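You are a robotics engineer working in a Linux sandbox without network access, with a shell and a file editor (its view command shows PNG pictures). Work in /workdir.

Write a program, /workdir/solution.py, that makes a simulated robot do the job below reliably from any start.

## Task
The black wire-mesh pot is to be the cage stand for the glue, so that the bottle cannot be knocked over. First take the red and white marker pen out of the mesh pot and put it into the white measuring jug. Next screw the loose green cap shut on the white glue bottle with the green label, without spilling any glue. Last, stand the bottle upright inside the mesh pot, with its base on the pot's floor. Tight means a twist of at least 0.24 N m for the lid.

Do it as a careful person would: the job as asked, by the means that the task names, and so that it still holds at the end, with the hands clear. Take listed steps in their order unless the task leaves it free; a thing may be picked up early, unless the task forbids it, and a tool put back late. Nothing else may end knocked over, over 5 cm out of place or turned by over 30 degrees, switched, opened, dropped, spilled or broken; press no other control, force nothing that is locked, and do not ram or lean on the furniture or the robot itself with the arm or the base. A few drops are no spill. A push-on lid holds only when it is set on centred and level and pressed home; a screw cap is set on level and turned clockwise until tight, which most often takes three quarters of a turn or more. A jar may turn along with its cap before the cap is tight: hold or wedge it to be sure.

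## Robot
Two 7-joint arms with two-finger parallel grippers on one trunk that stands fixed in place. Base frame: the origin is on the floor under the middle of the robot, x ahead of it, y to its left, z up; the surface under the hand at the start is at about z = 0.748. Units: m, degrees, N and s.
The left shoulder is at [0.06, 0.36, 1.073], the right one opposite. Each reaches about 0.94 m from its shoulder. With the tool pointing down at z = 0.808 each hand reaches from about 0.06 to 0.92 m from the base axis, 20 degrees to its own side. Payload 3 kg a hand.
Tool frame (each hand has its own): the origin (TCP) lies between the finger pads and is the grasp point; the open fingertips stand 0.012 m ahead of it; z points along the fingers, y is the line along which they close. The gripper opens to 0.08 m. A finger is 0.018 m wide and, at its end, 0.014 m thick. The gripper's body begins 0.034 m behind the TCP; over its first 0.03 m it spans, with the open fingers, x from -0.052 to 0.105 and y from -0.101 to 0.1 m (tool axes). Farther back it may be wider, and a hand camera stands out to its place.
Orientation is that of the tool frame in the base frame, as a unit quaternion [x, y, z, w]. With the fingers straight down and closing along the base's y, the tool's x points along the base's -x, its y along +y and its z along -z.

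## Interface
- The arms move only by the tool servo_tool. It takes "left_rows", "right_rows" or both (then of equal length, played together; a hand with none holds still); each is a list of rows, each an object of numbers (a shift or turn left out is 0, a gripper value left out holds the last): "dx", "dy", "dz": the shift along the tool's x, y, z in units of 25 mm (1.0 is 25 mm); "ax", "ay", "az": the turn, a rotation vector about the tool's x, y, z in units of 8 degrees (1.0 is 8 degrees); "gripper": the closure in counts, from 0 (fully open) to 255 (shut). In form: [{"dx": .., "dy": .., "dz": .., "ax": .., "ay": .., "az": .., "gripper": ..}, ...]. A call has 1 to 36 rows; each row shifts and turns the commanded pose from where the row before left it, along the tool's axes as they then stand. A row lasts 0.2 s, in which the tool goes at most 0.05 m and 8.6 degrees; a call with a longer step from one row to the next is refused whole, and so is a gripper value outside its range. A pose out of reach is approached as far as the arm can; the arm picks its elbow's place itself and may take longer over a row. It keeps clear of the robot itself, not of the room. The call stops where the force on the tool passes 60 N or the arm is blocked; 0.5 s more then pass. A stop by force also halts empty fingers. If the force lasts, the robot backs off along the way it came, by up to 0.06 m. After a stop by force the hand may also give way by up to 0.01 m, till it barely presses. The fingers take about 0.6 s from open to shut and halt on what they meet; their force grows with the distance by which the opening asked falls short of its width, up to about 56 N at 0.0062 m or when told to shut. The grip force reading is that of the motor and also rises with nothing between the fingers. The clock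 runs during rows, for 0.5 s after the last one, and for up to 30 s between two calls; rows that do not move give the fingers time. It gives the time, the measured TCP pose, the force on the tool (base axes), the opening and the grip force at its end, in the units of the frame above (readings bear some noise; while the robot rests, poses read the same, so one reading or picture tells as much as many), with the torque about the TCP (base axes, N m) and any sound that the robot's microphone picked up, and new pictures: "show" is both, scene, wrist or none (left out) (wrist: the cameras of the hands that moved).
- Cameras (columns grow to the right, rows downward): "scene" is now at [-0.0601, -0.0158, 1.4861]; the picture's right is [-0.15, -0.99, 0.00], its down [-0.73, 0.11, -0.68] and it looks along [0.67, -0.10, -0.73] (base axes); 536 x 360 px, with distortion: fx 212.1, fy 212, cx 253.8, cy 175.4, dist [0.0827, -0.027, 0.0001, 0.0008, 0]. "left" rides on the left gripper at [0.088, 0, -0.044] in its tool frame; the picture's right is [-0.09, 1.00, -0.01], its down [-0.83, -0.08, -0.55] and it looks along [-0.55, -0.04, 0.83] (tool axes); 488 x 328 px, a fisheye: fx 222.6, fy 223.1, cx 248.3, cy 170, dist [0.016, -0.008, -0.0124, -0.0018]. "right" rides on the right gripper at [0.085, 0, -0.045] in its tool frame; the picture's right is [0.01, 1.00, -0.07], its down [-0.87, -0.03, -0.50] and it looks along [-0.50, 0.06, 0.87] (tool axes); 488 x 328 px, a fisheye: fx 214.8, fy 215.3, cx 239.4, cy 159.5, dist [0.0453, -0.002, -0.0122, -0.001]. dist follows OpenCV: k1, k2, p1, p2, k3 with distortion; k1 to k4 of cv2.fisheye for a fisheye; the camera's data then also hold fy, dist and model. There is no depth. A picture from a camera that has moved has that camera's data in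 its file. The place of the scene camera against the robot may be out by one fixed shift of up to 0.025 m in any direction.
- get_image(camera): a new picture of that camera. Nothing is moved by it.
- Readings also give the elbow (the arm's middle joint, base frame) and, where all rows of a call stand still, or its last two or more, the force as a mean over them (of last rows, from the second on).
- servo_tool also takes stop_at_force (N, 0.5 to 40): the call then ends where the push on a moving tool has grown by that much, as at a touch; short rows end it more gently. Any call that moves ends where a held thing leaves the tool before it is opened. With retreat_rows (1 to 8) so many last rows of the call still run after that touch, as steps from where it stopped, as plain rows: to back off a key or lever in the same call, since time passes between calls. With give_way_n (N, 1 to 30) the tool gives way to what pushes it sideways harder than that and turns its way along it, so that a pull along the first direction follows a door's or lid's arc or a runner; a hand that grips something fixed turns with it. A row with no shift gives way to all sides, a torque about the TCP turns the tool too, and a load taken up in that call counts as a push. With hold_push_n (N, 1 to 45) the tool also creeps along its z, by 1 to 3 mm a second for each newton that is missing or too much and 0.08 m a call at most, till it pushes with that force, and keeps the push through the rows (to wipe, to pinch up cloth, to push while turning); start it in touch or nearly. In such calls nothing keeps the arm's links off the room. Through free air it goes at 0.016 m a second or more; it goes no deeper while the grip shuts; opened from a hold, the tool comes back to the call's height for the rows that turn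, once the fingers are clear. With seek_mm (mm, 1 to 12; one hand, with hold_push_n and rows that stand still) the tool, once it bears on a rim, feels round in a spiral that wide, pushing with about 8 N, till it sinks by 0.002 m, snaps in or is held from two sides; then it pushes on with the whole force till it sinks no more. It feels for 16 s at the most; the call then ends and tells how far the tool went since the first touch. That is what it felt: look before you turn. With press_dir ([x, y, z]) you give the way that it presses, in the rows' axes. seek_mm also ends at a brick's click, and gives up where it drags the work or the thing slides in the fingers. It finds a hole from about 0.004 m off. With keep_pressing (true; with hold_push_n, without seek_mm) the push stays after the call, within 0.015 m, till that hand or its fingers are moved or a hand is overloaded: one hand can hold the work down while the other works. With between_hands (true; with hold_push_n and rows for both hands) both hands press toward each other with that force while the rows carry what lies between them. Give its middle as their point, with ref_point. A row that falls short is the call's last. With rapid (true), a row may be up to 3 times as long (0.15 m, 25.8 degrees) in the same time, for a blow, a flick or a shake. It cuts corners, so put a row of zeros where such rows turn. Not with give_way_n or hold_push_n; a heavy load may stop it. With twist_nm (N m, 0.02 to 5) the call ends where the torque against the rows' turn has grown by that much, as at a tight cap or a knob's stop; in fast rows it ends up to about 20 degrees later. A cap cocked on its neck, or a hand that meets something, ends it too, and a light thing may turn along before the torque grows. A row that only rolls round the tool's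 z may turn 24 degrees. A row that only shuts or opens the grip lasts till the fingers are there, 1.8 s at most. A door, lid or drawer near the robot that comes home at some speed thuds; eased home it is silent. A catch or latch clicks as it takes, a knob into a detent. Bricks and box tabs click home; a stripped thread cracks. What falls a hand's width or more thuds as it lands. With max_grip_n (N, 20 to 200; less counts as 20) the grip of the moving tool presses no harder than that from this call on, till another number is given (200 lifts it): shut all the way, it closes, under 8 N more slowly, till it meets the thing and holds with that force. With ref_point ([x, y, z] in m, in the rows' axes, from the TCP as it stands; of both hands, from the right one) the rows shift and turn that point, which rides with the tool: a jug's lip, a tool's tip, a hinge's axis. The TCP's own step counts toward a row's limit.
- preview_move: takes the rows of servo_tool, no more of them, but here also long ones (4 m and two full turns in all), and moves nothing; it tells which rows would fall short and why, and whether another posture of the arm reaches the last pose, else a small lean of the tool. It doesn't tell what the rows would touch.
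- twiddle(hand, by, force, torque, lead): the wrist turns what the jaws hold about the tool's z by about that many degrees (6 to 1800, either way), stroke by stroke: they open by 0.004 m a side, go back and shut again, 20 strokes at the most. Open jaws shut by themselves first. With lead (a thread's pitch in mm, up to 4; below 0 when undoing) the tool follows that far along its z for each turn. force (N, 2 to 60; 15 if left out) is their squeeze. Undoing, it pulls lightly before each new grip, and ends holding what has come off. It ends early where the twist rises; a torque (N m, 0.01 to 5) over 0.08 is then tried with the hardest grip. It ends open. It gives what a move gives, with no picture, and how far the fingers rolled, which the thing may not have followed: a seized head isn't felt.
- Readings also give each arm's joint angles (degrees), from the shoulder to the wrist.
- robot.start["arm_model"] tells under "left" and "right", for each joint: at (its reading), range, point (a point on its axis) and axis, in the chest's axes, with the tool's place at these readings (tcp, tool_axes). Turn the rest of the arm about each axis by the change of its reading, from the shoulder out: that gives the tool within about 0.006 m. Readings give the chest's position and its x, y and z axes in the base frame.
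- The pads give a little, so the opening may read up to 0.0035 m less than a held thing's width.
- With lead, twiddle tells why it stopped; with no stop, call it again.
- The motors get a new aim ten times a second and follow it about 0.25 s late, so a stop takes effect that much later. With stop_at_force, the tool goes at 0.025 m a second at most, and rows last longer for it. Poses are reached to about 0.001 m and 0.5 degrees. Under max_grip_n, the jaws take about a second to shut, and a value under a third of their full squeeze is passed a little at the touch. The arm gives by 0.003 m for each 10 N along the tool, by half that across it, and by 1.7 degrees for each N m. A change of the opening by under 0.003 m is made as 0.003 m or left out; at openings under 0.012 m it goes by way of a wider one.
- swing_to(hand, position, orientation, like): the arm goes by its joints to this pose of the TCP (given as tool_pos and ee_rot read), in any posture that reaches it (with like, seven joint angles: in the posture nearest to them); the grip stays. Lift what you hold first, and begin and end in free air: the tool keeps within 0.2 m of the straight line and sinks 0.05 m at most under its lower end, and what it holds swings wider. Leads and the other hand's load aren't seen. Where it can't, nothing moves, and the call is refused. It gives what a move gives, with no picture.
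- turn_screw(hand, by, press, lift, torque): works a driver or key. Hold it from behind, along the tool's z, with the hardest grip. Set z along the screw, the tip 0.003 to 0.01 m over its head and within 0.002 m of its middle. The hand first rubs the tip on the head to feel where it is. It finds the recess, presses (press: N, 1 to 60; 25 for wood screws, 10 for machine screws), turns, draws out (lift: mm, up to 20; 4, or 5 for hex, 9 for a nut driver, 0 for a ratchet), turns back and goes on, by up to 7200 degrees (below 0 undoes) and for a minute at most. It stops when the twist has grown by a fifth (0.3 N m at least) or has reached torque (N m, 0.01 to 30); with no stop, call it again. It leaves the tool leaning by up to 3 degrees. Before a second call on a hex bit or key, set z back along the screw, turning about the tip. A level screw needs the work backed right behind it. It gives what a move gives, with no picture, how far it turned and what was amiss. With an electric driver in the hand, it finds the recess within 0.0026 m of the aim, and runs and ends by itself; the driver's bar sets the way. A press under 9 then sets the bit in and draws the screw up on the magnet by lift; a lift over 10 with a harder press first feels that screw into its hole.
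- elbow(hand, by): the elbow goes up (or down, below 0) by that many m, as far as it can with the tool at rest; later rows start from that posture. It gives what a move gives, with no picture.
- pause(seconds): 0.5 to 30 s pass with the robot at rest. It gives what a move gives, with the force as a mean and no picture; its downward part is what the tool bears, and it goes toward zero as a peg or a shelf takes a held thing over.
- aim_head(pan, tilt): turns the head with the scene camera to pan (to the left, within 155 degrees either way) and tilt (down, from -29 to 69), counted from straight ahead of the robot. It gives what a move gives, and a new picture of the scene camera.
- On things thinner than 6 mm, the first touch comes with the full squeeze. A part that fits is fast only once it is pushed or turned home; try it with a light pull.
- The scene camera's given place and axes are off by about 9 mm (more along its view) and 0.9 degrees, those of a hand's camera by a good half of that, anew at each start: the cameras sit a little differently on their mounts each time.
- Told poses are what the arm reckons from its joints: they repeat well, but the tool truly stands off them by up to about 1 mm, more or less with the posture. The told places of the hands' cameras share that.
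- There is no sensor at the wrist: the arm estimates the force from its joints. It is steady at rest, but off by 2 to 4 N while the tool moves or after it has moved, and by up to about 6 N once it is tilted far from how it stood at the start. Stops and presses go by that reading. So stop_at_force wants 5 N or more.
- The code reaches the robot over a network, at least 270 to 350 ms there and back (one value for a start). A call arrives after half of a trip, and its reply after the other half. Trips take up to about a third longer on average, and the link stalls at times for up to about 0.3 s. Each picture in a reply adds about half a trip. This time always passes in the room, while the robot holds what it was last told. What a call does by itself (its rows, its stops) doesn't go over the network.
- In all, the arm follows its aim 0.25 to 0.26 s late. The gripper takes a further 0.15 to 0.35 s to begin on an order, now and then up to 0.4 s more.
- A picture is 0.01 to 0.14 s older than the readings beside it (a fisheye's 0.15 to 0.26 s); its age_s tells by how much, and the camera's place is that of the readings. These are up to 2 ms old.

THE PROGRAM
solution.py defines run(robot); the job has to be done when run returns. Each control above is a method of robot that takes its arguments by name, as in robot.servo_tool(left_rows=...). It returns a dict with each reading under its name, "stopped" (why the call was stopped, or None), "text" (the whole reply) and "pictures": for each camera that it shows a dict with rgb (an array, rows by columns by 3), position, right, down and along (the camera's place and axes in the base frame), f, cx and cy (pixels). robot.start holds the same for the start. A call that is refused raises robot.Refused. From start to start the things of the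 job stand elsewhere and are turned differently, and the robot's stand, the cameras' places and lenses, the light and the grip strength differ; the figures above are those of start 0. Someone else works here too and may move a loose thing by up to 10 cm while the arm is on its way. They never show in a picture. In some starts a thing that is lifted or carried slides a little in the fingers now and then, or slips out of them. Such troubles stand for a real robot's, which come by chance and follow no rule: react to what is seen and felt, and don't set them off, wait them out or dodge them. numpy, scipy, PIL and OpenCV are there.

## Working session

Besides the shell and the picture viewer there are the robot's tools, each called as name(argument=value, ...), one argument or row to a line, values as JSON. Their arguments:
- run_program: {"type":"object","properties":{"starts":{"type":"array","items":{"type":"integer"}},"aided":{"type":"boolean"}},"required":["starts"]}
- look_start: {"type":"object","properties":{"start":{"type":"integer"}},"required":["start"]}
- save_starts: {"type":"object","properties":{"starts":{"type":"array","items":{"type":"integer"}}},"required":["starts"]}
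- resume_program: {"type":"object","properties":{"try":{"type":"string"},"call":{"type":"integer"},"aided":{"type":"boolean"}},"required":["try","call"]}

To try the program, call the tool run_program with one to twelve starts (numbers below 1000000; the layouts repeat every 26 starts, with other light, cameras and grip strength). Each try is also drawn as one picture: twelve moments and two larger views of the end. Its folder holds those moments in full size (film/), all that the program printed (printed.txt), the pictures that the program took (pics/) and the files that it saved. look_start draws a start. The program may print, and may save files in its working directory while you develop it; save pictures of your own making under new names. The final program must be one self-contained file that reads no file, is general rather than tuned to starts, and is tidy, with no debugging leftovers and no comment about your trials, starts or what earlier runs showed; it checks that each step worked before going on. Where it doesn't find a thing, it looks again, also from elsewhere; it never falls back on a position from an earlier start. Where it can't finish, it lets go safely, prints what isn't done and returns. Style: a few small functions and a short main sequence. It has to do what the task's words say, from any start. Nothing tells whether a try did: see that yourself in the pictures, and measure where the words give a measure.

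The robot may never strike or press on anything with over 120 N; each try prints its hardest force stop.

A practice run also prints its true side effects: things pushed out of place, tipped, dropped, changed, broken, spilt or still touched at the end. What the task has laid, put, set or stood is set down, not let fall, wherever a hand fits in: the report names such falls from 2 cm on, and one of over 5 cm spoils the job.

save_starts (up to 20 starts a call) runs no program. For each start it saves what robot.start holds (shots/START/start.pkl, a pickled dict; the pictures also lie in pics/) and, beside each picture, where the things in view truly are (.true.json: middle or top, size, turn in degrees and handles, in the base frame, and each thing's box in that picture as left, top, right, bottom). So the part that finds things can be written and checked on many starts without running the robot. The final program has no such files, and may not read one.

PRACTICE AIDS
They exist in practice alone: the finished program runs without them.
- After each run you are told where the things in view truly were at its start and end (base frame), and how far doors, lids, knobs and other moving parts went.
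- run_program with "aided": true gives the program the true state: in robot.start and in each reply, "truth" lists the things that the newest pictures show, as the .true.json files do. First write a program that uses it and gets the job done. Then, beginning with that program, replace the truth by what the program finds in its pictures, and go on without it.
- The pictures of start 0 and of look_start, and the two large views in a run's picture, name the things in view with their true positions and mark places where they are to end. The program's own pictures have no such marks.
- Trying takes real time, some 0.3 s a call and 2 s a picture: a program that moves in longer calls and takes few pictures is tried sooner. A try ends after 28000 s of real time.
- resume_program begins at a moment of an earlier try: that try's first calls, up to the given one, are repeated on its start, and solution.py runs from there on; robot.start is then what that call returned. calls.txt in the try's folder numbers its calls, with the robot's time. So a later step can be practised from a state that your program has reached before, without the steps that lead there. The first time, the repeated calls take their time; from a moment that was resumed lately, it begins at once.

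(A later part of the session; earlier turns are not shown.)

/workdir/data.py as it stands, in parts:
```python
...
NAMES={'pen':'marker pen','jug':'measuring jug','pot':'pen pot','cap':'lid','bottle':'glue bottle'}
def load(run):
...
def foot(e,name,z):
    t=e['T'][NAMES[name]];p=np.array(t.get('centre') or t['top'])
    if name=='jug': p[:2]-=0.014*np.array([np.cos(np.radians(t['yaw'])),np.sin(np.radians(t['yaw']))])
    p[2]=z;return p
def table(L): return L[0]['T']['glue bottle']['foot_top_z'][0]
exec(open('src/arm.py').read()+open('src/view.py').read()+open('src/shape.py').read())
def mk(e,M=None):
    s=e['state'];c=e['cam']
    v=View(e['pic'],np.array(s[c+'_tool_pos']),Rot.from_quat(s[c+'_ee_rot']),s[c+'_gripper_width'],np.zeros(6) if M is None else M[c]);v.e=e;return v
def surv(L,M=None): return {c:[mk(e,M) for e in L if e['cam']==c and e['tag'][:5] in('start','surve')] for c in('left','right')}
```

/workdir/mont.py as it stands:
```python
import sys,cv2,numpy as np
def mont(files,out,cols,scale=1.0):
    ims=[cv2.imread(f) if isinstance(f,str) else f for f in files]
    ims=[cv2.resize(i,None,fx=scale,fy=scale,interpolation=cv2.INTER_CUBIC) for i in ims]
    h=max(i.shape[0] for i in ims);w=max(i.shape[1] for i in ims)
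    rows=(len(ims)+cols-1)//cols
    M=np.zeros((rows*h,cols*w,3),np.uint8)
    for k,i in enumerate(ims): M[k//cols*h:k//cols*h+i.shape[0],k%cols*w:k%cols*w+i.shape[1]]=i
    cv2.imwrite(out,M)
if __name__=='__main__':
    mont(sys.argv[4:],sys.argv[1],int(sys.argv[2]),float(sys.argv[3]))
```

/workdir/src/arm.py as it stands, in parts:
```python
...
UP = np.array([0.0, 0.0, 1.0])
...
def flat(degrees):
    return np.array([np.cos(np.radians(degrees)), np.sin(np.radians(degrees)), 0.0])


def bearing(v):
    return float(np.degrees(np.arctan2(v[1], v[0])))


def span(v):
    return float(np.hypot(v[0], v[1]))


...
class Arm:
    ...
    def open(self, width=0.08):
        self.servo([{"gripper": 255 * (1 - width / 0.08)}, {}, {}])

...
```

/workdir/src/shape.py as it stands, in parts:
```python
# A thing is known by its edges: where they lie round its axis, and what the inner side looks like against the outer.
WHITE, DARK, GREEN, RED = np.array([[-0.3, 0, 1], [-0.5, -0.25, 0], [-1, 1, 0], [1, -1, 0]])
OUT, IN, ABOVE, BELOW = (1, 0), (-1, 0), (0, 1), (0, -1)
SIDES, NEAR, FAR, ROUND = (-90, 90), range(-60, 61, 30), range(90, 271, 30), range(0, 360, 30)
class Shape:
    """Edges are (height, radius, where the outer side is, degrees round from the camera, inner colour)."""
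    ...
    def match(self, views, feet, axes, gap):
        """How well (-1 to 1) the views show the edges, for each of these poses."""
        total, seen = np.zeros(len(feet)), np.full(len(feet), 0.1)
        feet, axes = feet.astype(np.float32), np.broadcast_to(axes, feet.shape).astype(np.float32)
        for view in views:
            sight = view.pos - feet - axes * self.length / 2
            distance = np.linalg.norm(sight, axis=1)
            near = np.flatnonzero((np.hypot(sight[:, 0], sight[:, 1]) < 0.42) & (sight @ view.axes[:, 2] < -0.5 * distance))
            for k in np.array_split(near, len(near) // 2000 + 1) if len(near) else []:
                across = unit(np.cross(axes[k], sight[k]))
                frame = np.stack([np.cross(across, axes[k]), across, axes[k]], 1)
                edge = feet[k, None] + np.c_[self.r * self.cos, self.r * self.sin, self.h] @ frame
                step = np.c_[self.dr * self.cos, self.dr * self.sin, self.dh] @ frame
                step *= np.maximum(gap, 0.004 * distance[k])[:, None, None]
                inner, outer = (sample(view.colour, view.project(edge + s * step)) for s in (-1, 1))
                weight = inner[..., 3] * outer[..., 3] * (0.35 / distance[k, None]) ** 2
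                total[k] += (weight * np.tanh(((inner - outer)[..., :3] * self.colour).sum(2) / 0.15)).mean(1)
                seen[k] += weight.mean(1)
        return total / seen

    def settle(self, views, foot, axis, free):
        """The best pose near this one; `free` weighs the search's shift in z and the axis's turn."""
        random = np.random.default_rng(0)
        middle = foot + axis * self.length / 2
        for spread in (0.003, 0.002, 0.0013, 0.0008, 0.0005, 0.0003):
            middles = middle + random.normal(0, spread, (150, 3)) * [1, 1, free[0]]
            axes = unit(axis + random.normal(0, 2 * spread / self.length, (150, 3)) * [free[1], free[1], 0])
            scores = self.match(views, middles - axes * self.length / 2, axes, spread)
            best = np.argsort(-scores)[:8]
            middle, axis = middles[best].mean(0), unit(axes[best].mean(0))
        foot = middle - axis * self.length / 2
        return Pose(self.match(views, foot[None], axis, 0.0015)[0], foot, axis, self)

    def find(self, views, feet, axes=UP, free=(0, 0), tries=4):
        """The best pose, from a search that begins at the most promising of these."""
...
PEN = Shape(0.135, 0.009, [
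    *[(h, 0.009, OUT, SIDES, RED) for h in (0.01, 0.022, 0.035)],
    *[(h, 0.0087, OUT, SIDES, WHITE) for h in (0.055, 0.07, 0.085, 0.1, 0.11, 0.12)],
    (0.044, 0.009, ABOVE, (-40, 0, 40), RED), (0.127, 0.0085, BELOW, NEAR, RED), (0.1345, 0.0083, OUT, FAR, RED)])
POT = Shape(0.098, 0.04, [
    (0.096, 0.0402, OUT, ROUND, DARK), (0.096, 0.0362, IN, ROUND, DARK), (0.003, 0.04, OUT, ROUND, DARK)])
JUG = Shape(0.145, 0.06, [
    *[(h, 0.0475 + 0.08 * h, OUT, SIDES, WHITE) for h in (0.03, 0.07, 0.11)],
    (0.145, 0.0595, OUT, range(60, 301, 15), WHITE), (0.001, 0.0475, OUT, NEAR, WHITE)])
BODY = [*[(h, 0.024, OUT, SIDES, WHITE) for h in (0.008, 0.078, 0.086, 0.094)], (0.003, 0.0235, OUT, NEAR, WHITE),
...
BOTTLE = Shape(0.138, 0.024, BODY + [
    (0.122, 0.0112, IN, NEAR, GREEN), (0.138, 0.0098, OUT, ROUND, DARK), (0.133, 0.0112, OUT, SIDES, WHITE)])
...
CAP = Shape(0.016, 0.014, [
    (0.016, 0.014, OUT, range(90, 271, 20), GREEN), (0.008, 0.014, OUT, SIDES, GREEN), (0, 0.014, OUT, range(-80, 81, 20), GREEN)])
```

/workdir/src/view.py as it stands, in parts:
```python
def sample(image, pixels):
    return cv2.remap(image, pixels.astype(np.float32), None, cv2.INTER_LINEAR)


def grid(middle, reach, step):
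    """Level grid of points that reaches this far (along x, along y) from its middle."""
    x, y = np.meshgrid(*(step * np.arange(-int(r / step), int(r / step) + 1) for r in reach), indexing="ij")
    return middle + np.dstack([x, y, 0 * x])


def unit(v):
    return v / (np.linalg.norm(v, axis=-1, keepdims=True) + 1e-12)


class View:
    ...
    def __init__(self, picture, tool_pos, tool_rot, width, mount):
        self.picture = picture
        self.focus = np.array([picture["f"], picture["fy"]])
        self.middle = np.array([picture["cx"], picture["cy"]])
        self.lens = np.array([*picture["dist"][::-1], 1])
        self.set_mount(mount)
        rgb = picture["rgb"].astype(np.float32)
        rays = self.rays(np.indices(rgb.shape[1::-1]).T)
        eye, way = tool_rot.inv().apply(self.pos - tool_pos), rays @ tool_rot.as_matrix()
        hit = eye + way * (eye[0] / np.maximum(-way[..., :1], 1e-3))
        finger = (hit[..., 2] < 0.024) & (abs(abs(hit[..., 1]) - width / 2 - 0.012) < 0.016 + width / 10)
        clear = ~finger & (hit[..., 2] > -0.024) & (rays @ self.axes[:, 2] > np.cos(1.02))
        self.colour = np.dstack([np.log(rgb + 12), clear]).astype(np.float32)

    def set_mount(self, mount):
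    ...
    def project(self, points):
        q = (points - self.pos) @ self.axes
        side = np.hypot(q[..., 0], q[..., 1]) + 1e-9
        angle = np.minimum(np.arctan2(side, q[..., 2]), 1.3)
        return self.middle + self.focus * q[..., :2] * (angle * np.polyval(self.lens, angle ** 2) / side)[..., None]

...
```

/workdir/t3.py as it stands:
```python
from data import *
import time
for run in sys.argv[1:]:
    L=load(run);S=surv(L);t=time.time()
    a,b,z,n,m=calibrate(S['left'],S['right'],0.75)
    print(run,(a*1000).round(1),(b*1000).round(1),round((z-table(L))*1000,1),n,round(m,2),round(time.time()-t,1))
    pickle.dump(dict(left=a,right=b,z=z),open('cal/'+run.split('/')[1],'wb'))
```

```bash
cd /workdir; python t3.py runs/013_* | cut -c1-140; python - <<'E'
import re
prev=None
for l in open('/workdir/runs/013_start13/trace.txt'):
    m=re.search(r"\('meas', (\[[^\]]*\])",l)
    if m and m.group(1)!=prev: print(l[:40],m.group(1)); prev=m.group(1)
E
sed -n 1,200p runs/013_start13/trace.txt | grep -v "   T" | cut -c1-110 | sed -n 18,26p
```

```text
runs/013_start11 [-0.3  2.  -6.7 -1.2 -4.5 -4.8] [ 3.7 -3.3  5.2 -4.4 16.4 -2.9] -0.2 889 1.61 2.5
runs/013_start12 [-10.3  -1.9   0.6  -2.8  -4.9  -8.8] [ 1.8  4.4  5.1 -9.3 -9.4 -2.4] -0.6 781 1.51 2.3
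runs/013_start13 [ 3.6  2.3 -0.8 -8.3  1.9 10.4] [-1.  -1.7  8.3 -8.5  5.9  4.8] 0.4 1386 1.15 2.3
runs/013_start14 [-2.2 -0.  -0.6  2.6 -2.4 -1.9] [ 5.8 -2.7  2.7 -8.8  2.5 15.6] 1.2 1194 1.57 3.4
runs/013_start15 [-4.   5.6 -3.5  2.3  2.9 -6.2] [-5.1  1.5  4.9  2.4  4.3  0.9] 0.4 544 2.58 3.1
runs/013_start16 [-5.4  1.  -6.9  5.3 -9.2  5.2] [ 2.6 -5.4 -3.9 -9.9 -0.1 -4.5] 0.7 1814 1.03 2.7
runs/013_start17 [-1.1  1.9  2.7  8.7 -4.6  4.4] [ -0.4   0.7 -11.7   6.    2.1  -3.2] 1.0 1961 1.34 2.7
runs/013_start18 [ 1.6  6.5  3.3  9.7 -2.5 -1.6] [ 0.8  1.6  0.2 -2.6  5.2  6.5] 0.1 1570 1.29 2.6
runs/013_start20 [ 3.   1.2 -1.   6.  -3.8 15.8] [ 3.8  3.2 -1.3 -1.2 -4.7  3.7] 1.4 1068 1.17 3.0
runs/013_start21 [ 3.2  2.8 -5.   0.4  6.3  2.1] [-4.6  1.7  2.4  2.1 -1.7 -6.9] 0.8 845 1.07 3.0
runs/013_start22 [ 1.3  4.4 -3.  -3.8  7.4 -5.9] [ 0.2 -1.4  7.5  2.4  4.8  1.4] -0.1 1499 1.26 2.8
runs/013_start9 [ 2.5  7.5  4.1 -0.9  8.9  7.6] [  3.    3.7  10.9  -1.3  -1.1 -12.1] -0.6 1441 1.07 2.7
1 survey/move/line/servo    T [('mark',  [0.627, -0.462, 0.831]
49 attempt/carry/move/line/servo    T [( [0.691, -0.411, 0.831]
52 attempt/carry/open/servo    T [('mark [0.694, -0.406, 0.831]
31 57.2 attempt/carry/shut/servo right {'max_grip_n': 20} [0.6051, -0.2441, 0.8883] w 0.0167 17.5 F [0.1, -0.5
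32 58.9 attempt/carry/move/line/servo right {} [0.6045, -0.2445, 0.9812] w 0.0106 0.1 F [0.1, 0.1, -1.1] Mz -0
34 60.9 attempt/move/line/servo right {} [0.6041, -0.2443, 1.058] w 0.0 17.8 F [0.7, 1.3, -0.4] Mz -0.38 -0.12
35 62.9 attempt/open/servo right {} [0.6042, -0.2443, 1.0578] w 0.08 0.0 F [0.8, 1.3, -0.4] Mz -0.38 -0.12 q [
37 64.8 attempt/carry/open/servo right {} [0.6042, -0.2443, 1.0578] w 0.08 0.0 F [0.7, 1.3, -0.4] Mz -0.38 -0.
38 66.7 attempt/carry/hover/move/line/servo right {} [0.593, -0.2251, 0.9981] w 0.08 0.0 F [0.5, 0.7, 0.1] Mz 
40 68.9 attempt/carry/hover/move/line/servo right {} [0.5936, -0.2252, 0.9382] w 0.08 0.0 F [-0.4, -0.5, 0.6] 
42 72.7 attempt/carry/move/line/servo right {'stop_at_force': 6} [0.5929, -0.2254, 0.8874] w 0.08 0.1 F [-0.1,
44 79.4 attempt/carry/shut/servo right {'max_grip_n': 20} [0.5929, -0.2255, 0.8875] w 0.0 13.3 F [-0.1, 0.2, 1
```

```bash
cd /workdir; cat > t8.py <<'E'
# mean side-on image of each thing: sample plane (across, axis) from views that look at it from the side
from data import *
A={}
for run in sorted(glob.glob('cal/*')):
    L=load('runs/'+run[4:]);M=pickle.load(open(run,'rb'));z=M['z']
    for e in L:
        if e['cam']=='scene' or not(e['tag'][:5] in('surve',) or 'hover' in e['tag']):continue
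        v=mk(e,M)
        for n,dz,ln in(('jug',0,0.145),):
            f=foot(e,n,z+dz);s=v.pos-f
            if span(s)>0.3: continue
            yaw=e['T'][NAMES[n]]['yaw']
            for h in(0.145,0.004):
                g=grid(np.zeros(3),(0.11,0.11),0.0005)
                for k,ang in(('cam',bearing(s)),('own',yaw)):
                    P=f+h*UP+g@Rot.from_euler('z',ang,degrees=True).as_matrix().T
                    c=sample(v.colour,v.project(P));a=A.setdefault((n,h,k),np.zeros(c.shape));a+=c*c[...,3:]
ims=[]
for k,a in A.items():
    im=np.clip((np.exp(a[...,:3]/(a[...,3:]+1e-6))-12-60)*2,0,255).astype(np.uint8)[...,::-1].copy()
    for an in range(0,360,15):
        p=220+(0.06 if k[1]>0.1 else 0.0475)/0.0005*flat(an)[:2];cv2.circle(im,(int(round(p[1])),int(round(p[0]))),1,(255,0,255),-1)
    ims.append(im)
mont(ims,'v/a.png',4)
E
python t8.py
```

```text
(no output)
```

View /workdir/v/a.png

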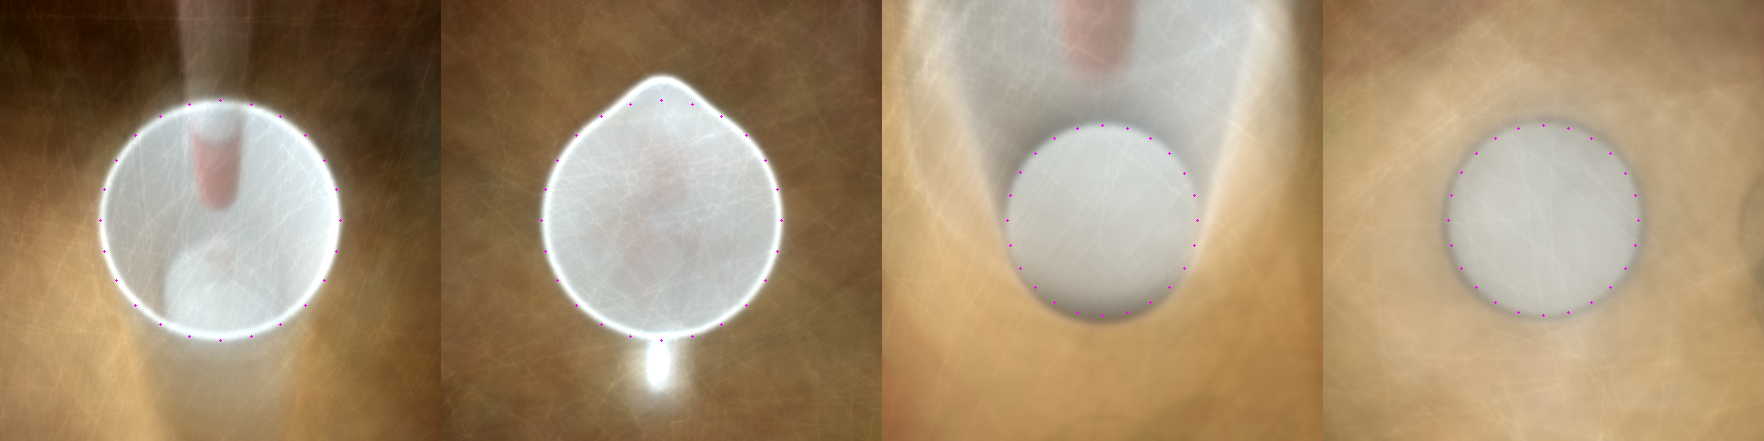

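```bash
cd /workdir; grep -v "   T" runs/013_start13/trace.txt | cut -c1-130 | sed -n 27,32p; cat > t8.py <<'E'
from data import *
A={}
for run in sorted(glob.glob('cal/*')):
    L=load('runs/'+run[4:]);M=pickle.load(open(run,'rb'));z=M['z']
    for e in L:
        if e['cam']=='scene' or not(e['tag'][:5] in('surve',) or 'hover' in e['tag']):continue
        v=mk(e,M)
        for n,dz,ln,hs,R in(('pot',0,0.098,(0.096,0.003),0.055),('cap',0,0.016,(0.016,0),0.0275),('pen',0.004,0.135,(0.135,),0.0275),('bottle',0,0.138,(0.138,0.1205,0.002),0.0275)):
            t=e['T'][NAMES[n]]
            if n!='pot' and abs(t['foot_top_z'][1]-z-dz-ln)>0.002:continue
            if n=='bottle' and e['T']['lid']['centre'][2]>z+0.1: continue
            if n=='pen' and span(foot(e,n,0)-foot(e,'pot',0))>0.05: continue
            f=foot(e,n,z+dz);s=v.pos-f
            if span(s)>0.3: continue
            for h in hs:
                g=grid(np.zeros(3),(R,R),R/220)
                P=f+h*UP+g@Rot.from_euler('z',bearing(s),degrees=True).as_matrix().T
                c=sample(v.colour,v.project(P));a=A.setdefault((n,h,R),np.zeros(c.shape));a+=c*c[...,3:]
ims=[]
for k,a in A.items():
    im=np.clip((np.exp(a[...,:3]/(a[...,3:]+1e-6))-12-10)*1.4,0,255).astype(np.uint8)[...,::-1].copy()
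    for r in np.arange(0,k[2],0.005):
        for an in range(0,360,90):
            p=220+r/k[2]*220*flat(an)[:2];cv2.circle(im,(int(round(p[1])),int(round(p[0]))),1,(255,0,255),-1)
    cv2.putText(im,str(k[:2]),(5,20),0,0.6,(0,0,0),2);ims.append(im)
mont(ims,'v/a.png',4)
E
python t8.py
```

```text
45 82.4 attempt/carry/move/line/servo right {} [0.5929, -0.225, 1.0574] w 0.0 13.2 F [0.2, 0.2, 0.9] Mz -0.02 -0.05 q [-14, 1, 29,
47 86.2 attempt/carry/hover/move/line/servo right {} [0.6352, -0.4733, 1.0567] w 0.0 12.8 F [0.5, -1.7, -0.9] Mz -0.02 0.0 q [-25,
49 93.4 attempt/carry/move/line/servo right {'stop_at_force': 6} [0.6353, -0.4732, 0.9174] w 0.0 12.8 F [-0.6, 1.4, 0.8] Mz -0.02 
51 97.9 attempt/carry/touch/line/servo right {'stop_at_force': 5.0} [0.6347, -0.4729, 0.8783] w 0.0 13.3 F [0.7, -0.2, 1.1] Mz -0.
52 99.7 attempt/carry/open/servo right {} [0.6347, -0.473, 0.8784] w 0.02 0.0 F [0.7, -0.2, 1.2] Mz -0.08 0.13 q [-24, 23, 13, 119
53 101.9 attempt/carry/move/line/servo right {} [0.636, -0.4734, 0.9477] w 0.02 0.1 F [-0.4, -0.1, -0.8] Mz -0.11 -0.13 q [-25, 16
```

View /workdir/v/a.png

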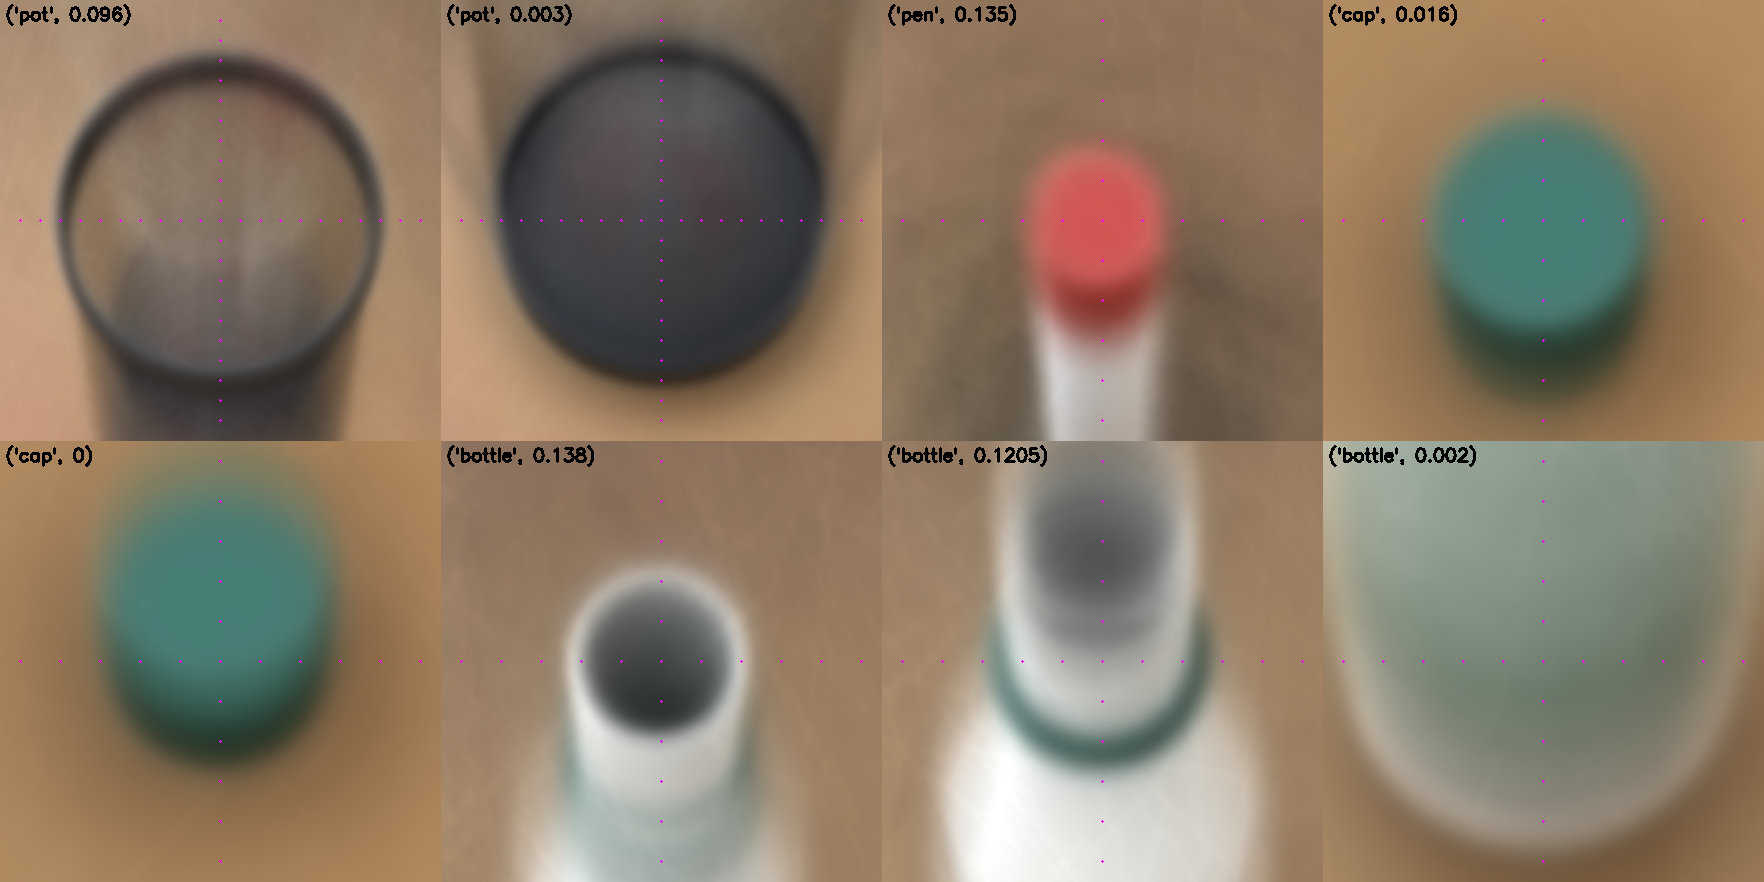

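```bash
cd /workdir; python - <<'E'
s=open('src/view.py').read()
s=s.replace("""        self.colour = np.dstack([np.log(rgb + 12), clear]).astype(np.float32)
""","""        self.colour = np.dstack([np.log((rgb + 12) / (np.median(rgb[clear]) + 12)), clear]).astype(np.float32)
""")
open('src/view.py','w').write(s)
E
cat > t6.py <<'E'
from data import *
D={}
def probe(sh,v,f,n,run,gap=0.0015):
    sight=v.pos-f-UP*sh.length/2
    if span(sight)>0.42: return
    across=unit(np.cross(UP,sight));fr=np.stack([np.cross(across,UP),across,UP])
    edge=f+np.c_[sh.r*sh.cos,sh.r*sh.sin,sh.h]@fr;step=np.c_[sh.dr*sh.cos,sh.dr*sh.sin,sh.dh]@fr*max(gap,0.007*np.linalg.norm(sight))
    i,o=(sample(v.colour,v.project(edge+s*step)[None])[0] for s in(-1,1))
    for a,b,c,h,r in zip(i,o,sh.colour,sh.h,sh.r):
        if a[3]*b[3]>0.99:
            k=[nm for nm,x in zip('WDGR',(WHITE,DARK,GREEN,RED)) if np.allclose(x,c)][0]
            D.setdefault((n,round(float(h),4),round(float(r),4),k),[]).append([a[:3]@c[:3],b[:3]@c[:3],(a-b)[:3]@c[:3]])
for run in sorted(glob.glob('cal/*')):
    L=load('runs/'+run[4:]);M=pickle.load(open(run,'rb'));z=M['z']
    for e in L:
        if e['cam']=='scene' or not(e['tag'][:5] in('start','surve')):continue
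        v=mk(e,M)
        for n,sh,dz in(('jug',JUG,0),('pot',POT,0),('bottle',BOTTLE,0),('cap',CAP,0),('pen',PEN,0.004)):
            probe(sh,v,foot(e,n,z+dz),n,run)
for k in sorted(D):
    P=np.percentile(D[k],[10,25,50,75,90],axis=0).T
    print(k,' | '.join(' '.join(f'{x:.2f}' for x in p) for p in P))
E
sed -i 's/0.0475 + 0.08 \* h/0.049 + 0.078 * h/; s/(0.145, 0.0595, OUT, range(60, 301, 15), WHITE), (0.001, 0.0475, OUT, NEAR, WHITE)/(0.145, 0.0613, OUT, range(0, 360, 15), WHITE), (0.002, 0.049, OUT, NEAR, WHITE)/' src/shape.py; python t6.py
```

```text
('bottle', 0.003, 0.0235, 'W') -0.30 -0.19 -0.06 0.29 0.43 | -0.61 -0.47 -0.31 -0.18 -0.07 | 0.05 0.18 0.37 0.52 0.64
('bottle', 0.008, 0.024, 'W') -0.43 -0.26 -0.05 0.14 0.42 | -0.55 -0.39 -0.25 -0.07 0.07 | -0.22 -0.00 0.22 0.40 0.59
('bottle', 0.078, 0.024, 'W') 0.03 0.11 0.27 0.49 0.57 | -0.40 -0.31 -0.15 0.02 0.17 | 0.01 0.24 0.44 0.64 0.79
('bottle', 0.086, 0.024, 'W') 0.08 0.16 0.32 0.51 0.58 | -0.41 -0.32 -0.16 0.01 0.17 | 0.11 0.29 0.48 0.66 0.81
('bottle', 0.094, 0.024, 'W') 0.09 0.16 0.36 0.50 0.57 | -0.43 -0.34 -0.21 -0.03 0.16 | 0.15 0.32 0.52 0.70 0.85
('bottle', 0.1205, 0.014, 'G') -0.04 0.02 0.08 0.15 0.21 | -0.19 -0.11 -0.03 0.02 0.06 | 0.04 0.07 0.12 0.19 0.27
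('bottle', 0.122, 0.0112, 'G') -0.05 0.00 0.06 0.13 0.19 | -0.06 -0.02 0.02 0.07 0.11 | -0.04 0.01 0.04 0.08 0.14
('bottle', 0.133, 0.0112, 'W') -0.08 0.10 0.20 0.31 0.41 | -0.50 -0.35 -0.17 0.03 0.28 | -0.18 0.08 0.35 0.59 0.85
('bottle', 0.138, 0.0098, 'D') -0.18 -0.02 0.15 0.32 0.50 | -0.47 -0.35 -0.23 -0.10 0.05 | -0.09 0.14 0.39 0.61 0.80
('cap', 0.0, 0.014, 'G') -0.02 0.06 0.15 0.24 0.32 | -0.27 -0.23 -0.17 -0.14 -0.10 | 0.17 0.25 0.34 0.41 0.47
('cap', 0.008, 0.014, 'G') 0.16 0.22 0.29 0.34 0.40 | -0.24 -0.21 -0.16 -0.12 -0.08 | 0.35 0.39 0.45 0.50 0.54
('cap', 0.016, 0.014, 'G') 0.08 0.14 0.21 0.29 0.36 | -0.26 -0.22 -0.17 -0.12 -0.09 | 0.25 0.32 0.39 0.45 0.51
('jug', 0.002, 0.049, 'W') -0.22 -0.12 0.08 0.45 0.58 | -0.10 -0.02 0.07 0.18 0.31 | -0.30 -0.14 0.02 0.27 0.41
('jug', 0.03, 0.0513, 'W') -0.01 0.06 0.21 0.48 0.60 | -0.01 0.09 0.24 0.43 0.59 | -0.17 -0.05 -0.01 0.06 0.16
('jug', 0.07, 0.0545, 'W') 0.01 0.08 0.26 0.52 0.62 | -0.04 0.09 0.25 0.44 0.60 | -0.21 -0.05 0.01 0.13 0.26
('jug', 0.11, 0.0576, 'W') 0.03 0.11 0.38 0.58 0.65 | -0.05 0.12 0.31 0.50 0.63 | -0.21 -0.08 0.01 0.17 0.40
('jug', 0.145, 0.0613, 'W') 0.22 0.33 0.45 0.55 0.62 | -0.31 -0.12 0.07 0.32 0.56 | -0.03 0.07 0.31 0.56 0.76
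('pen', 0.01, 0.009, 'R') 0.36 0.57 0.70 0.79 0.87 | -0.04 0.03 0.11 0.22 0.32 | 0.29 0.45 0.54 0.63 0.73
('pen', 0.022, 0.009, 'R') 0.31 0.57 0.70 0.80 0.86 | -0.03 0.04 0.14 0.25 0.38 | 0.22 0.40 0.52 0.61 0.69
('pen', 0.035, 0.009, 'R') 0.11 0.32 0.48 0.63 0.74 | -0.01 0.06 0.13 0.22 0.32 | 0.01 0.16 0.32 0.45 0.57
('pen', 0.044, 0.009, 'R') 0.34 0.51 0.65 0.77 0.86 | 0.11 0.19 0.31 0.42 0.53 | 0.12 0.22 0.32 0.42 0.48
('pen', 0.055, 0.0087, 'W') -0.30 -0.16 0.01 0.29 0.47 | -0.63 -0.49 -0.33 -0.15 0.01 | -0.06 0.13 0.37 0.62 0.81
('pen', 0.07, 0.0087, 'W') -0.31 -0.09 0.07 0.35 0.49 | -0.61 -0.42 -0.29 -0.11 0.06 | -0.08 0.11 0.35 0.65 0.80
('pen', 0.085, 0.0087, 'W') -0.13 -0.02 0.15 0.42 0.54 | -0.51 -0.39 -0.26 -0.07 0.11 | -0.10 0.12 0.46 0.73 0.87
('pen', 0.1, 0.0087, 'W') -0.04 0.04 0.21 0.47 0.57 | -0.56 -0.39 -0.25 -0.06 0.09 | -0.04 0.19 0.53 0.78 0.95
('pen', 0.11, 0.0087, 'W') -0.03 0.06 0.21 0.45 0.57 | -0.63 -0.43 -0.27 -0.09 0.07 | -0.04 0.24 0.57 0.80 0.99
('pen', 0.12, 0.0087, 'W') -0.35 -0.17 0.02 0.24 0.41 | -0.63 -0.44 -0.27 -0.08 0.11 | -0.26 -0.02 0.28 0.56 0.83
('pen', 0.127, 0.0085, 'R') 0.22 0.34 0.50 0.65 0.76 | -0.01 0.03 0.09 0.14 0.20 | 0.13 0.25 0.39 0.57 0.67
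('pen', 0.1345, 0.0083, 'R') 0.17 0.39 0.59 0.71 0.77 | 0.05 0.14 0.24 0.35 0.65 | -0.01 0.07 0.29 0.41 0.49
('pot', 0.003, 0.04, 'D') 0.08 0.28 0.45 0.58 0.70 | -0.21 -0.07 0.10 0.33 0.55 | -0.06 0.08 0.28 0.48 0.62
('pot', 0.096, 0.0362, 'D') -0.13 0.07 0.24 0.36 0.47 | -0.27 -0.13 0.00 0.26 0.43 | -0.17 -0.02 0.15 0.32 0.48
('pot', 0.096, 0.0402, 'D') -0.16 0.00 0.20 0.37 0.52 | -0.37 -0.24 -0.05 0.27 0.51 | -0.33 -0.08 0.20 0.43 0.64
```

```bash
cd /workdir; python - <<'E'
s=open('src/shape.py').read()
s=s.replace("WHITE, DARK, GREEN, RED = np.array([[-0.3, 0, 1], [-0.5, -0.25, 0], [-1, 1, 0], [1, -1, 0]])","WHITE, DARK, GREEN, RED = [-0.3, 0, 1, 0.05], [-0.5, -0.25, 0, 0], [-1, 1, 0, -0.03], [1, -1, 0, -0.25]")
s=s.replace("""                total[k] += (weight * np.tanh(((inner - outer)[..., :3] * self.colour).sum(2) / 0.15)).mean(1)
""","""                inner, outer = (np.einsum("ijk,jk->ij", side, self.colour) / 0.15 for side in (inner, outer))
                total[k] += (weight * (np.tanh(inner - outer) + np.clip(inner, -1, 0))).mean(1)
""")
a=s.index("JUG = ");b=s.index("BODY =")
s=s[:a]+"""JUG = Shape(0.145, 0.061, [
    (0.145, 0.0613, OUT, range(0, 360, 15), WHITE), (0.145, 0.0575, IN, ROUND, WHITE), (0.002, 0.049, OUT, NEAR, WHITE)])
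"""+s[b:]
s=s.replace("0.004 * distance[k]","0.005 * distance[k]").replace("foot[None], axis, 0.0015)","foot[None], axis, 0.0018)")
open('src/shape.py','w').write(s)
E
cat > t5.py <<'E'
from data import *
import time
from multiprocessing import Pool
def f(run):
    L=load('runs/'+run[4:]);M=pickle.load(open(run,'rb'));S=surv(L,M);V=S['left']+S['right'];z=M['z'];e=S['left'][-1].e
    out=run[13:];t=time.time()
    for n,sh,dz,st in(('jug',JUG,0,.006),('pot',POT,0,.005),('bottle',BOTTLE,0,.005),('cap',CAP,0,.005),('pen',PEN,0.004,.005)):
        g=grid(np.array([0.72,-0.1,z+dz]),(0.26,0.7),st)
        p=sh.find(V,g,free=(0,0),tries=6)
        other=max([q.score for q in sh.dbg if span(q.foot-p.foot)>0.01]+[0])
        out+=f" | {n} {p.score:.2f}/{other:.2f} {span(p.foot-foot(e,n,table(L)+dz))*1000:.1f}"
    return out+f' {time.time()-t:.0f}s'
cv2.setNumThreads(1)
for o in Pool(2).map(f,sorted(glob.glob('cal/*'))): print(o)
E
OMP_NUM_THREADS=1 python t5.py
```

```text
0 | jug 0.48/0.04 1.0 | pot 0.35/0.15 0.8 | bottle 0.56/0.21 0.6 | cap 0.79/0.44 1.1 | pen 0.80/0.30 1.1 4s
1 | jug 0.49/0.05 0.6 | pot 0.37/0.30 1.6 | bottle 0.51/0.08 0.5 | cap 0.87/0.46 0.9 | pen 0.70/0.18 1.9 4s
10 | jug 0.42/0.00 1.2 | pot 0.35/0.18 0.5 | bottle 0.58/0.19 1.2 | cap 0.88/0.41 2.2 | pen 0.58/0.14 1.9 4s
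2 | jug 0.40/0.00 2.6 | pot 0.31/0.12 1.5 | bottle 0.23/0.00 1.1 | cap 0.81/0.33 0.5 | pen 0.53/0.03 1.4 4s
26 | jug 0.47/0.11 1.0 | pot 0.29/0.16 2.0 | bottle 0.44/0.33 0.8 | cap 0.70/0.45 0.6 | pen 0.68/0.23 1.1 4s
3 | jug 0.41/0.23 2.5 | pot 0.49/0.22 1.2 | bottle 0.28/0.22 0.9 | cap 0.56/0.31 1.2 | pen 0.67/0.23 2.1 4s
4 | jug 0.35/0.00 1.9 | pot 0.47/0.20 1.9 | bottle 0.63/0.24 1.5 | cap 0.78/0.46 0.8 | pen 0.49/0.12 0.7 4s
5 | jug 0.40/0.04 1.4 | pot 0.39/0.18 1.7 | bottle 0.45/0.26 0.8 | cap 0.65/0.44 0.9 | pen 0.72/0.26 1.1 4s
6 | jug 0.47/0.09 2.5 | pot 0.45/0.25 1.2 | bottle 0.57/0.08 1.8 | cap 0.89/0.33 1.4 | pen 0.68/0.10 2.8 4s
8 | jug 0.44/0.07 0.5 | pot 0.36/0.10 0.9 | bottle 0.28/0.01 0.8 | cap 0.72/0.34 0.7 | pen 0.64/0.14 1.0 4s
11 | jug 0.48/0.07 0.5 | pot 0.31/0.24 1.1 | bottle 0.50/0.08 1.2 | cap 0.89/0.31 2.0 | pen 0.39/0.32 1.6 4s
12 | jug 0.48/0.09 1.9 | pot 0.37/0.14 1.3 | bottle 0.45/0.12 0.5 | cap 0.90/0.22 0.4 | pen 0.62/0.05 1.3 4s
13 | jug 0.50/0.12 2.4 | pot 0.36/0.18 1.2 | bottle 0.52/0.04 1.3 | cap 0.92/0.44 1.2 | pen 0.78/0.00 1.4 4s
14 | jug 0.41/0.02 0.6 | pot 0.41/0.10 1.1 | bottle 0.58/0.00 1.4 | cap 0.93/0.32 1.4 | pen 0.60/0.02 2.3 4s
15 | jug 0.43/0.00 2.3 | pot 0.34/0.20 1.3 | bottle 0.37/0.32 0.2 | cap 0.83/0.36 1.1 | pen 0.53/0.00 1.9 4s
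16 | jug 0.46/0.00 3.2 | pot 0.39/0.17 0.4 | bottle 0.49/0.10 1.0 | cap 0.91/0.35 2.3 | pen 0.64/0.12 1.2 4s
17 | jug 0.35/0.09 1.3 | pot 0.34/0.14 0.7 | bottle 0.45/0.03 0.7 | cap 0.84/0.37 1.1 | pen 0.70/0.00 0.9 4s
18 | jug 0.45/0.10 2.0 | pot 0.54/0.20 1.1 | bottle 0.59/0.32 0.4 | cap 0.91/0.35 1.3 | pen 0.75/0.23 1.9 4s
20 | jug 0.34/0.07 1.7 | pot 0.39/0.20 1.6 | bottle 0.64/0.02 1.6 | cap 0.93/0.43 1.5 | pen 0.66/0.15 1.1 4s
21 | jug 0.44/0.05 1.4 | pot 0.34/0.14 0.2 | bottle 0.53/0.00 0.4 | cap 0.91/0.30 1.4 | pen 0.85/0.11 1.0 4s
22 | jug 0.48/0.15 0.7 | pot 0.53/0.20 0.9 | bottle 0.64/0.20 0.4 | cap 0.84/0.34 0.7 | pen 0.71/0.00 1.5 4s
9 | jug 0.47/0.22 0.5 | pot 0.48/0.17 1.0 | bottle 0.47/0.17 1.1 | cap 0.87/0.43 1.0 | pen 0.80/0.00 0.9 4s
```

```bash
cd /workdir; cat > t9.py <<'E'
# collect probe samples at true and false poses for a superset of edges
from data import *
from multiprocessing import Pool
X={'pot':[(0.096,0.0402,OUT,ROUND),(0.096,0.0362,IN,ROUND),(0.003,0.04,OUT,NEAR),(0.006,0.0395,OUT,FAR),(0.03,0.039,OUT,SIDES),(0.06,0.039,OUT,SIDES)],
'bottle':[(0.008,0.024,OUT,SIDES),(0.04,0.024,OUT,SIDES),(0.078,0.024,OUT,SIDES),(0.094,0.024,OUT,SIDES),(0.003,0.0235,OUT,NEAR),(0.1205,0.014,OUT,range(-90,91,30)),(0.122,0.0112,IN,NEAR),(0.138,0.0096,OUT,NEAR),(0.138,0.0096,OUT,FAR),(0.133,0.0112,OUT,SIDES),(0.106,0.018,OUT,NEAR)],
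'cap':[(0.016,0.014,OUT,range(90,271,20)),(0.008,0.014,OUT,SIDES),(0,0.014,OUT,range(-80,81,20)),(0.0155,0.0137,OUT,NEAR)],
'jug':[(0.145,0.0613,OUT,FAR),(0.145,0.0613,OUT,NEAR),(0.145,0.0575,IN,FAR),(0.145,0.0575,IN,NEAR),(0.002,0.049,OUT,NEAR)]}
def probe(ed,V,f,ln):
    sh=Shape(ln,0,[(*ed,WHITE)]);I=[];O=[];W=[]
    for v in V:
        sight=v.pos-f-UP*ln/2;d=np.linalg.norm(sight)
        if span(sight)>0.42 or sight@v.axes[:,2]>-0.5*d: continue
        across=unit(np.cross(UP,sight));fr=np.stack([np.cross(across,UP),across,UP])
        edge=f+np.c_[sh.r*sh.cos,sh.r*sh.sin,sh.h]@fr;step=np.c_[sh.dr*sh.cos,sh.dr*sh.sin,sh.dh]@fr*max(0.0018,0.005*d)
        i,o=(sample(v.colour,v.project(edge+s*step)[None])[0] for s in(-1,1))
        I.append(i);O.append(o);W.append(i[:,3]*o[:,3]*(0.35/d)**2/len(i))
    W=np.concatenate(W);return np.concatenate(I)[:,:3],np.concatenate(O)[:,:3],W/(W.sum()+0.1)
def f(run):
    L=load('runs/'+run[4:]);M=pickle.load(open(run,'rb'));S=surv(L,M);V=S['left']+S['right'];z=M['z'];e=S['left'][-1].e;out=[]
    for n,sh in(('jug',JUG),('pot',POT),('bottle',BOTTLE),('cap',CAP)):
        p=sh.find(V,grid(np.array([0.72,-0.1,z]),(0.26,0.7),0.005),tries=10)
        for q in sh.dbg:
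            if q is p or span(q.foot-p.foot)>0.01: out.append((n,run,q is p,q.foot,q.score,[probe(ed,V,q.foot,sh.length) for ed in X[n]]))
    return out
if __name__=='__main__':
    cv2.setNumThreads(1)
    pickle.dump(sum(Pool(2).map(f,sorted(glob.glob('cal/*'))),[]),open('probes.pkl','wb'))
E
OMP_NUM_THREADS=1 python t9.py; cat > t10.py <<'E'
from t9 import *
D=pickle.load(open('probes.pkl','rb'))
C={'W':WHITE[:3],'B':[0,0,0.7],'D':DARK[:3],'K':[-1,0,0.4],'G':GREEN[:3],'GD':[-1.3,1,0]}
for n,cs in(('pot',['D','K']),('bottle',['W','D','G','GD']),('cap',['G','GD','B']),('jug',['W'])):
    print(n,'false at',np.percentile([d[3][0] for d in D if d[0]==n and not d[2] and d[4]>0.15],[5,50,95]))
    for g,ed in enumerate(X[n]):
        for c in cs:
            R={}
            for t in(1,0):
                R[t]=np.array([[np.tanh((i-o)@C[c]/0.15)@w,(i@C[c])@w,(o@C[c])@w] for d in D if d[0]==n and d[2]==t and (t or d[4]>0.1) for i,o,w in[d[5][g]]])
            if R[1][:,0].mean()>0.05 or (c=='W' and ed[0]==0.106): print('  ',ed[:3],len(ed[3]),c,'| T',*[f'{R[1][:,k].mean():.2f}±{R[1][:,k].std():.2f}' for k in(0,1,2)],'| F',*[f'{R[0][:,k].mean():.2f}±{R[0][:,k].std():.2f}' for k in(0,1,2)])
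E
python t10.py
```

```text
multiprocessing.pool.RemoteTraceback: 
"""
Traceback (most recent call last):
  File "/workdir/t9.py", line 23, in f
    if q is p or span(q.foot-p.foot)>0.01: out.append((n,run,q is p,q.foot,q.score,[probe(ed,V,q.foot,sh.length) for ed in X[n]]))
                                                                                    ~~~~~^^^^^^^^^^^^^^^^^^^^^^^
  File "/workdir/t9.py", line 17, in probe
    W=np.concatenate(W);return np.concatenate(I)[:,:3],np.concatenate(O)[:,:3],W/(W.sum()+0.1)
ValueError: need at least one array to concatenate
"""

The above exception was the direct cause of the following exception:

Traceback (most recent call last):
  File "/workdir/t9.py", line 27, in <module>
    pickle.dump(sum(Pool(2).map(f,sorted(glob.glob('cal/*'))),[]),open('probes.pkl','wb'))
                    ~~~~~~~~~~~^^^^^^^^^^^^^^^^^^^^^^^^^^^^^^
ValueError: need at least one array to concatenate
Traceback (most recent call last):
  File "/workdir/t10.py", line 2, in <module>
    D=pickle.load(open('probes.pkl','rb'))
                  ~~~~^^^^^^^^^^^^^^^^^^^
FileNotFoundError: [Errno 2] No such file or directory: 'probes.pkl'
```

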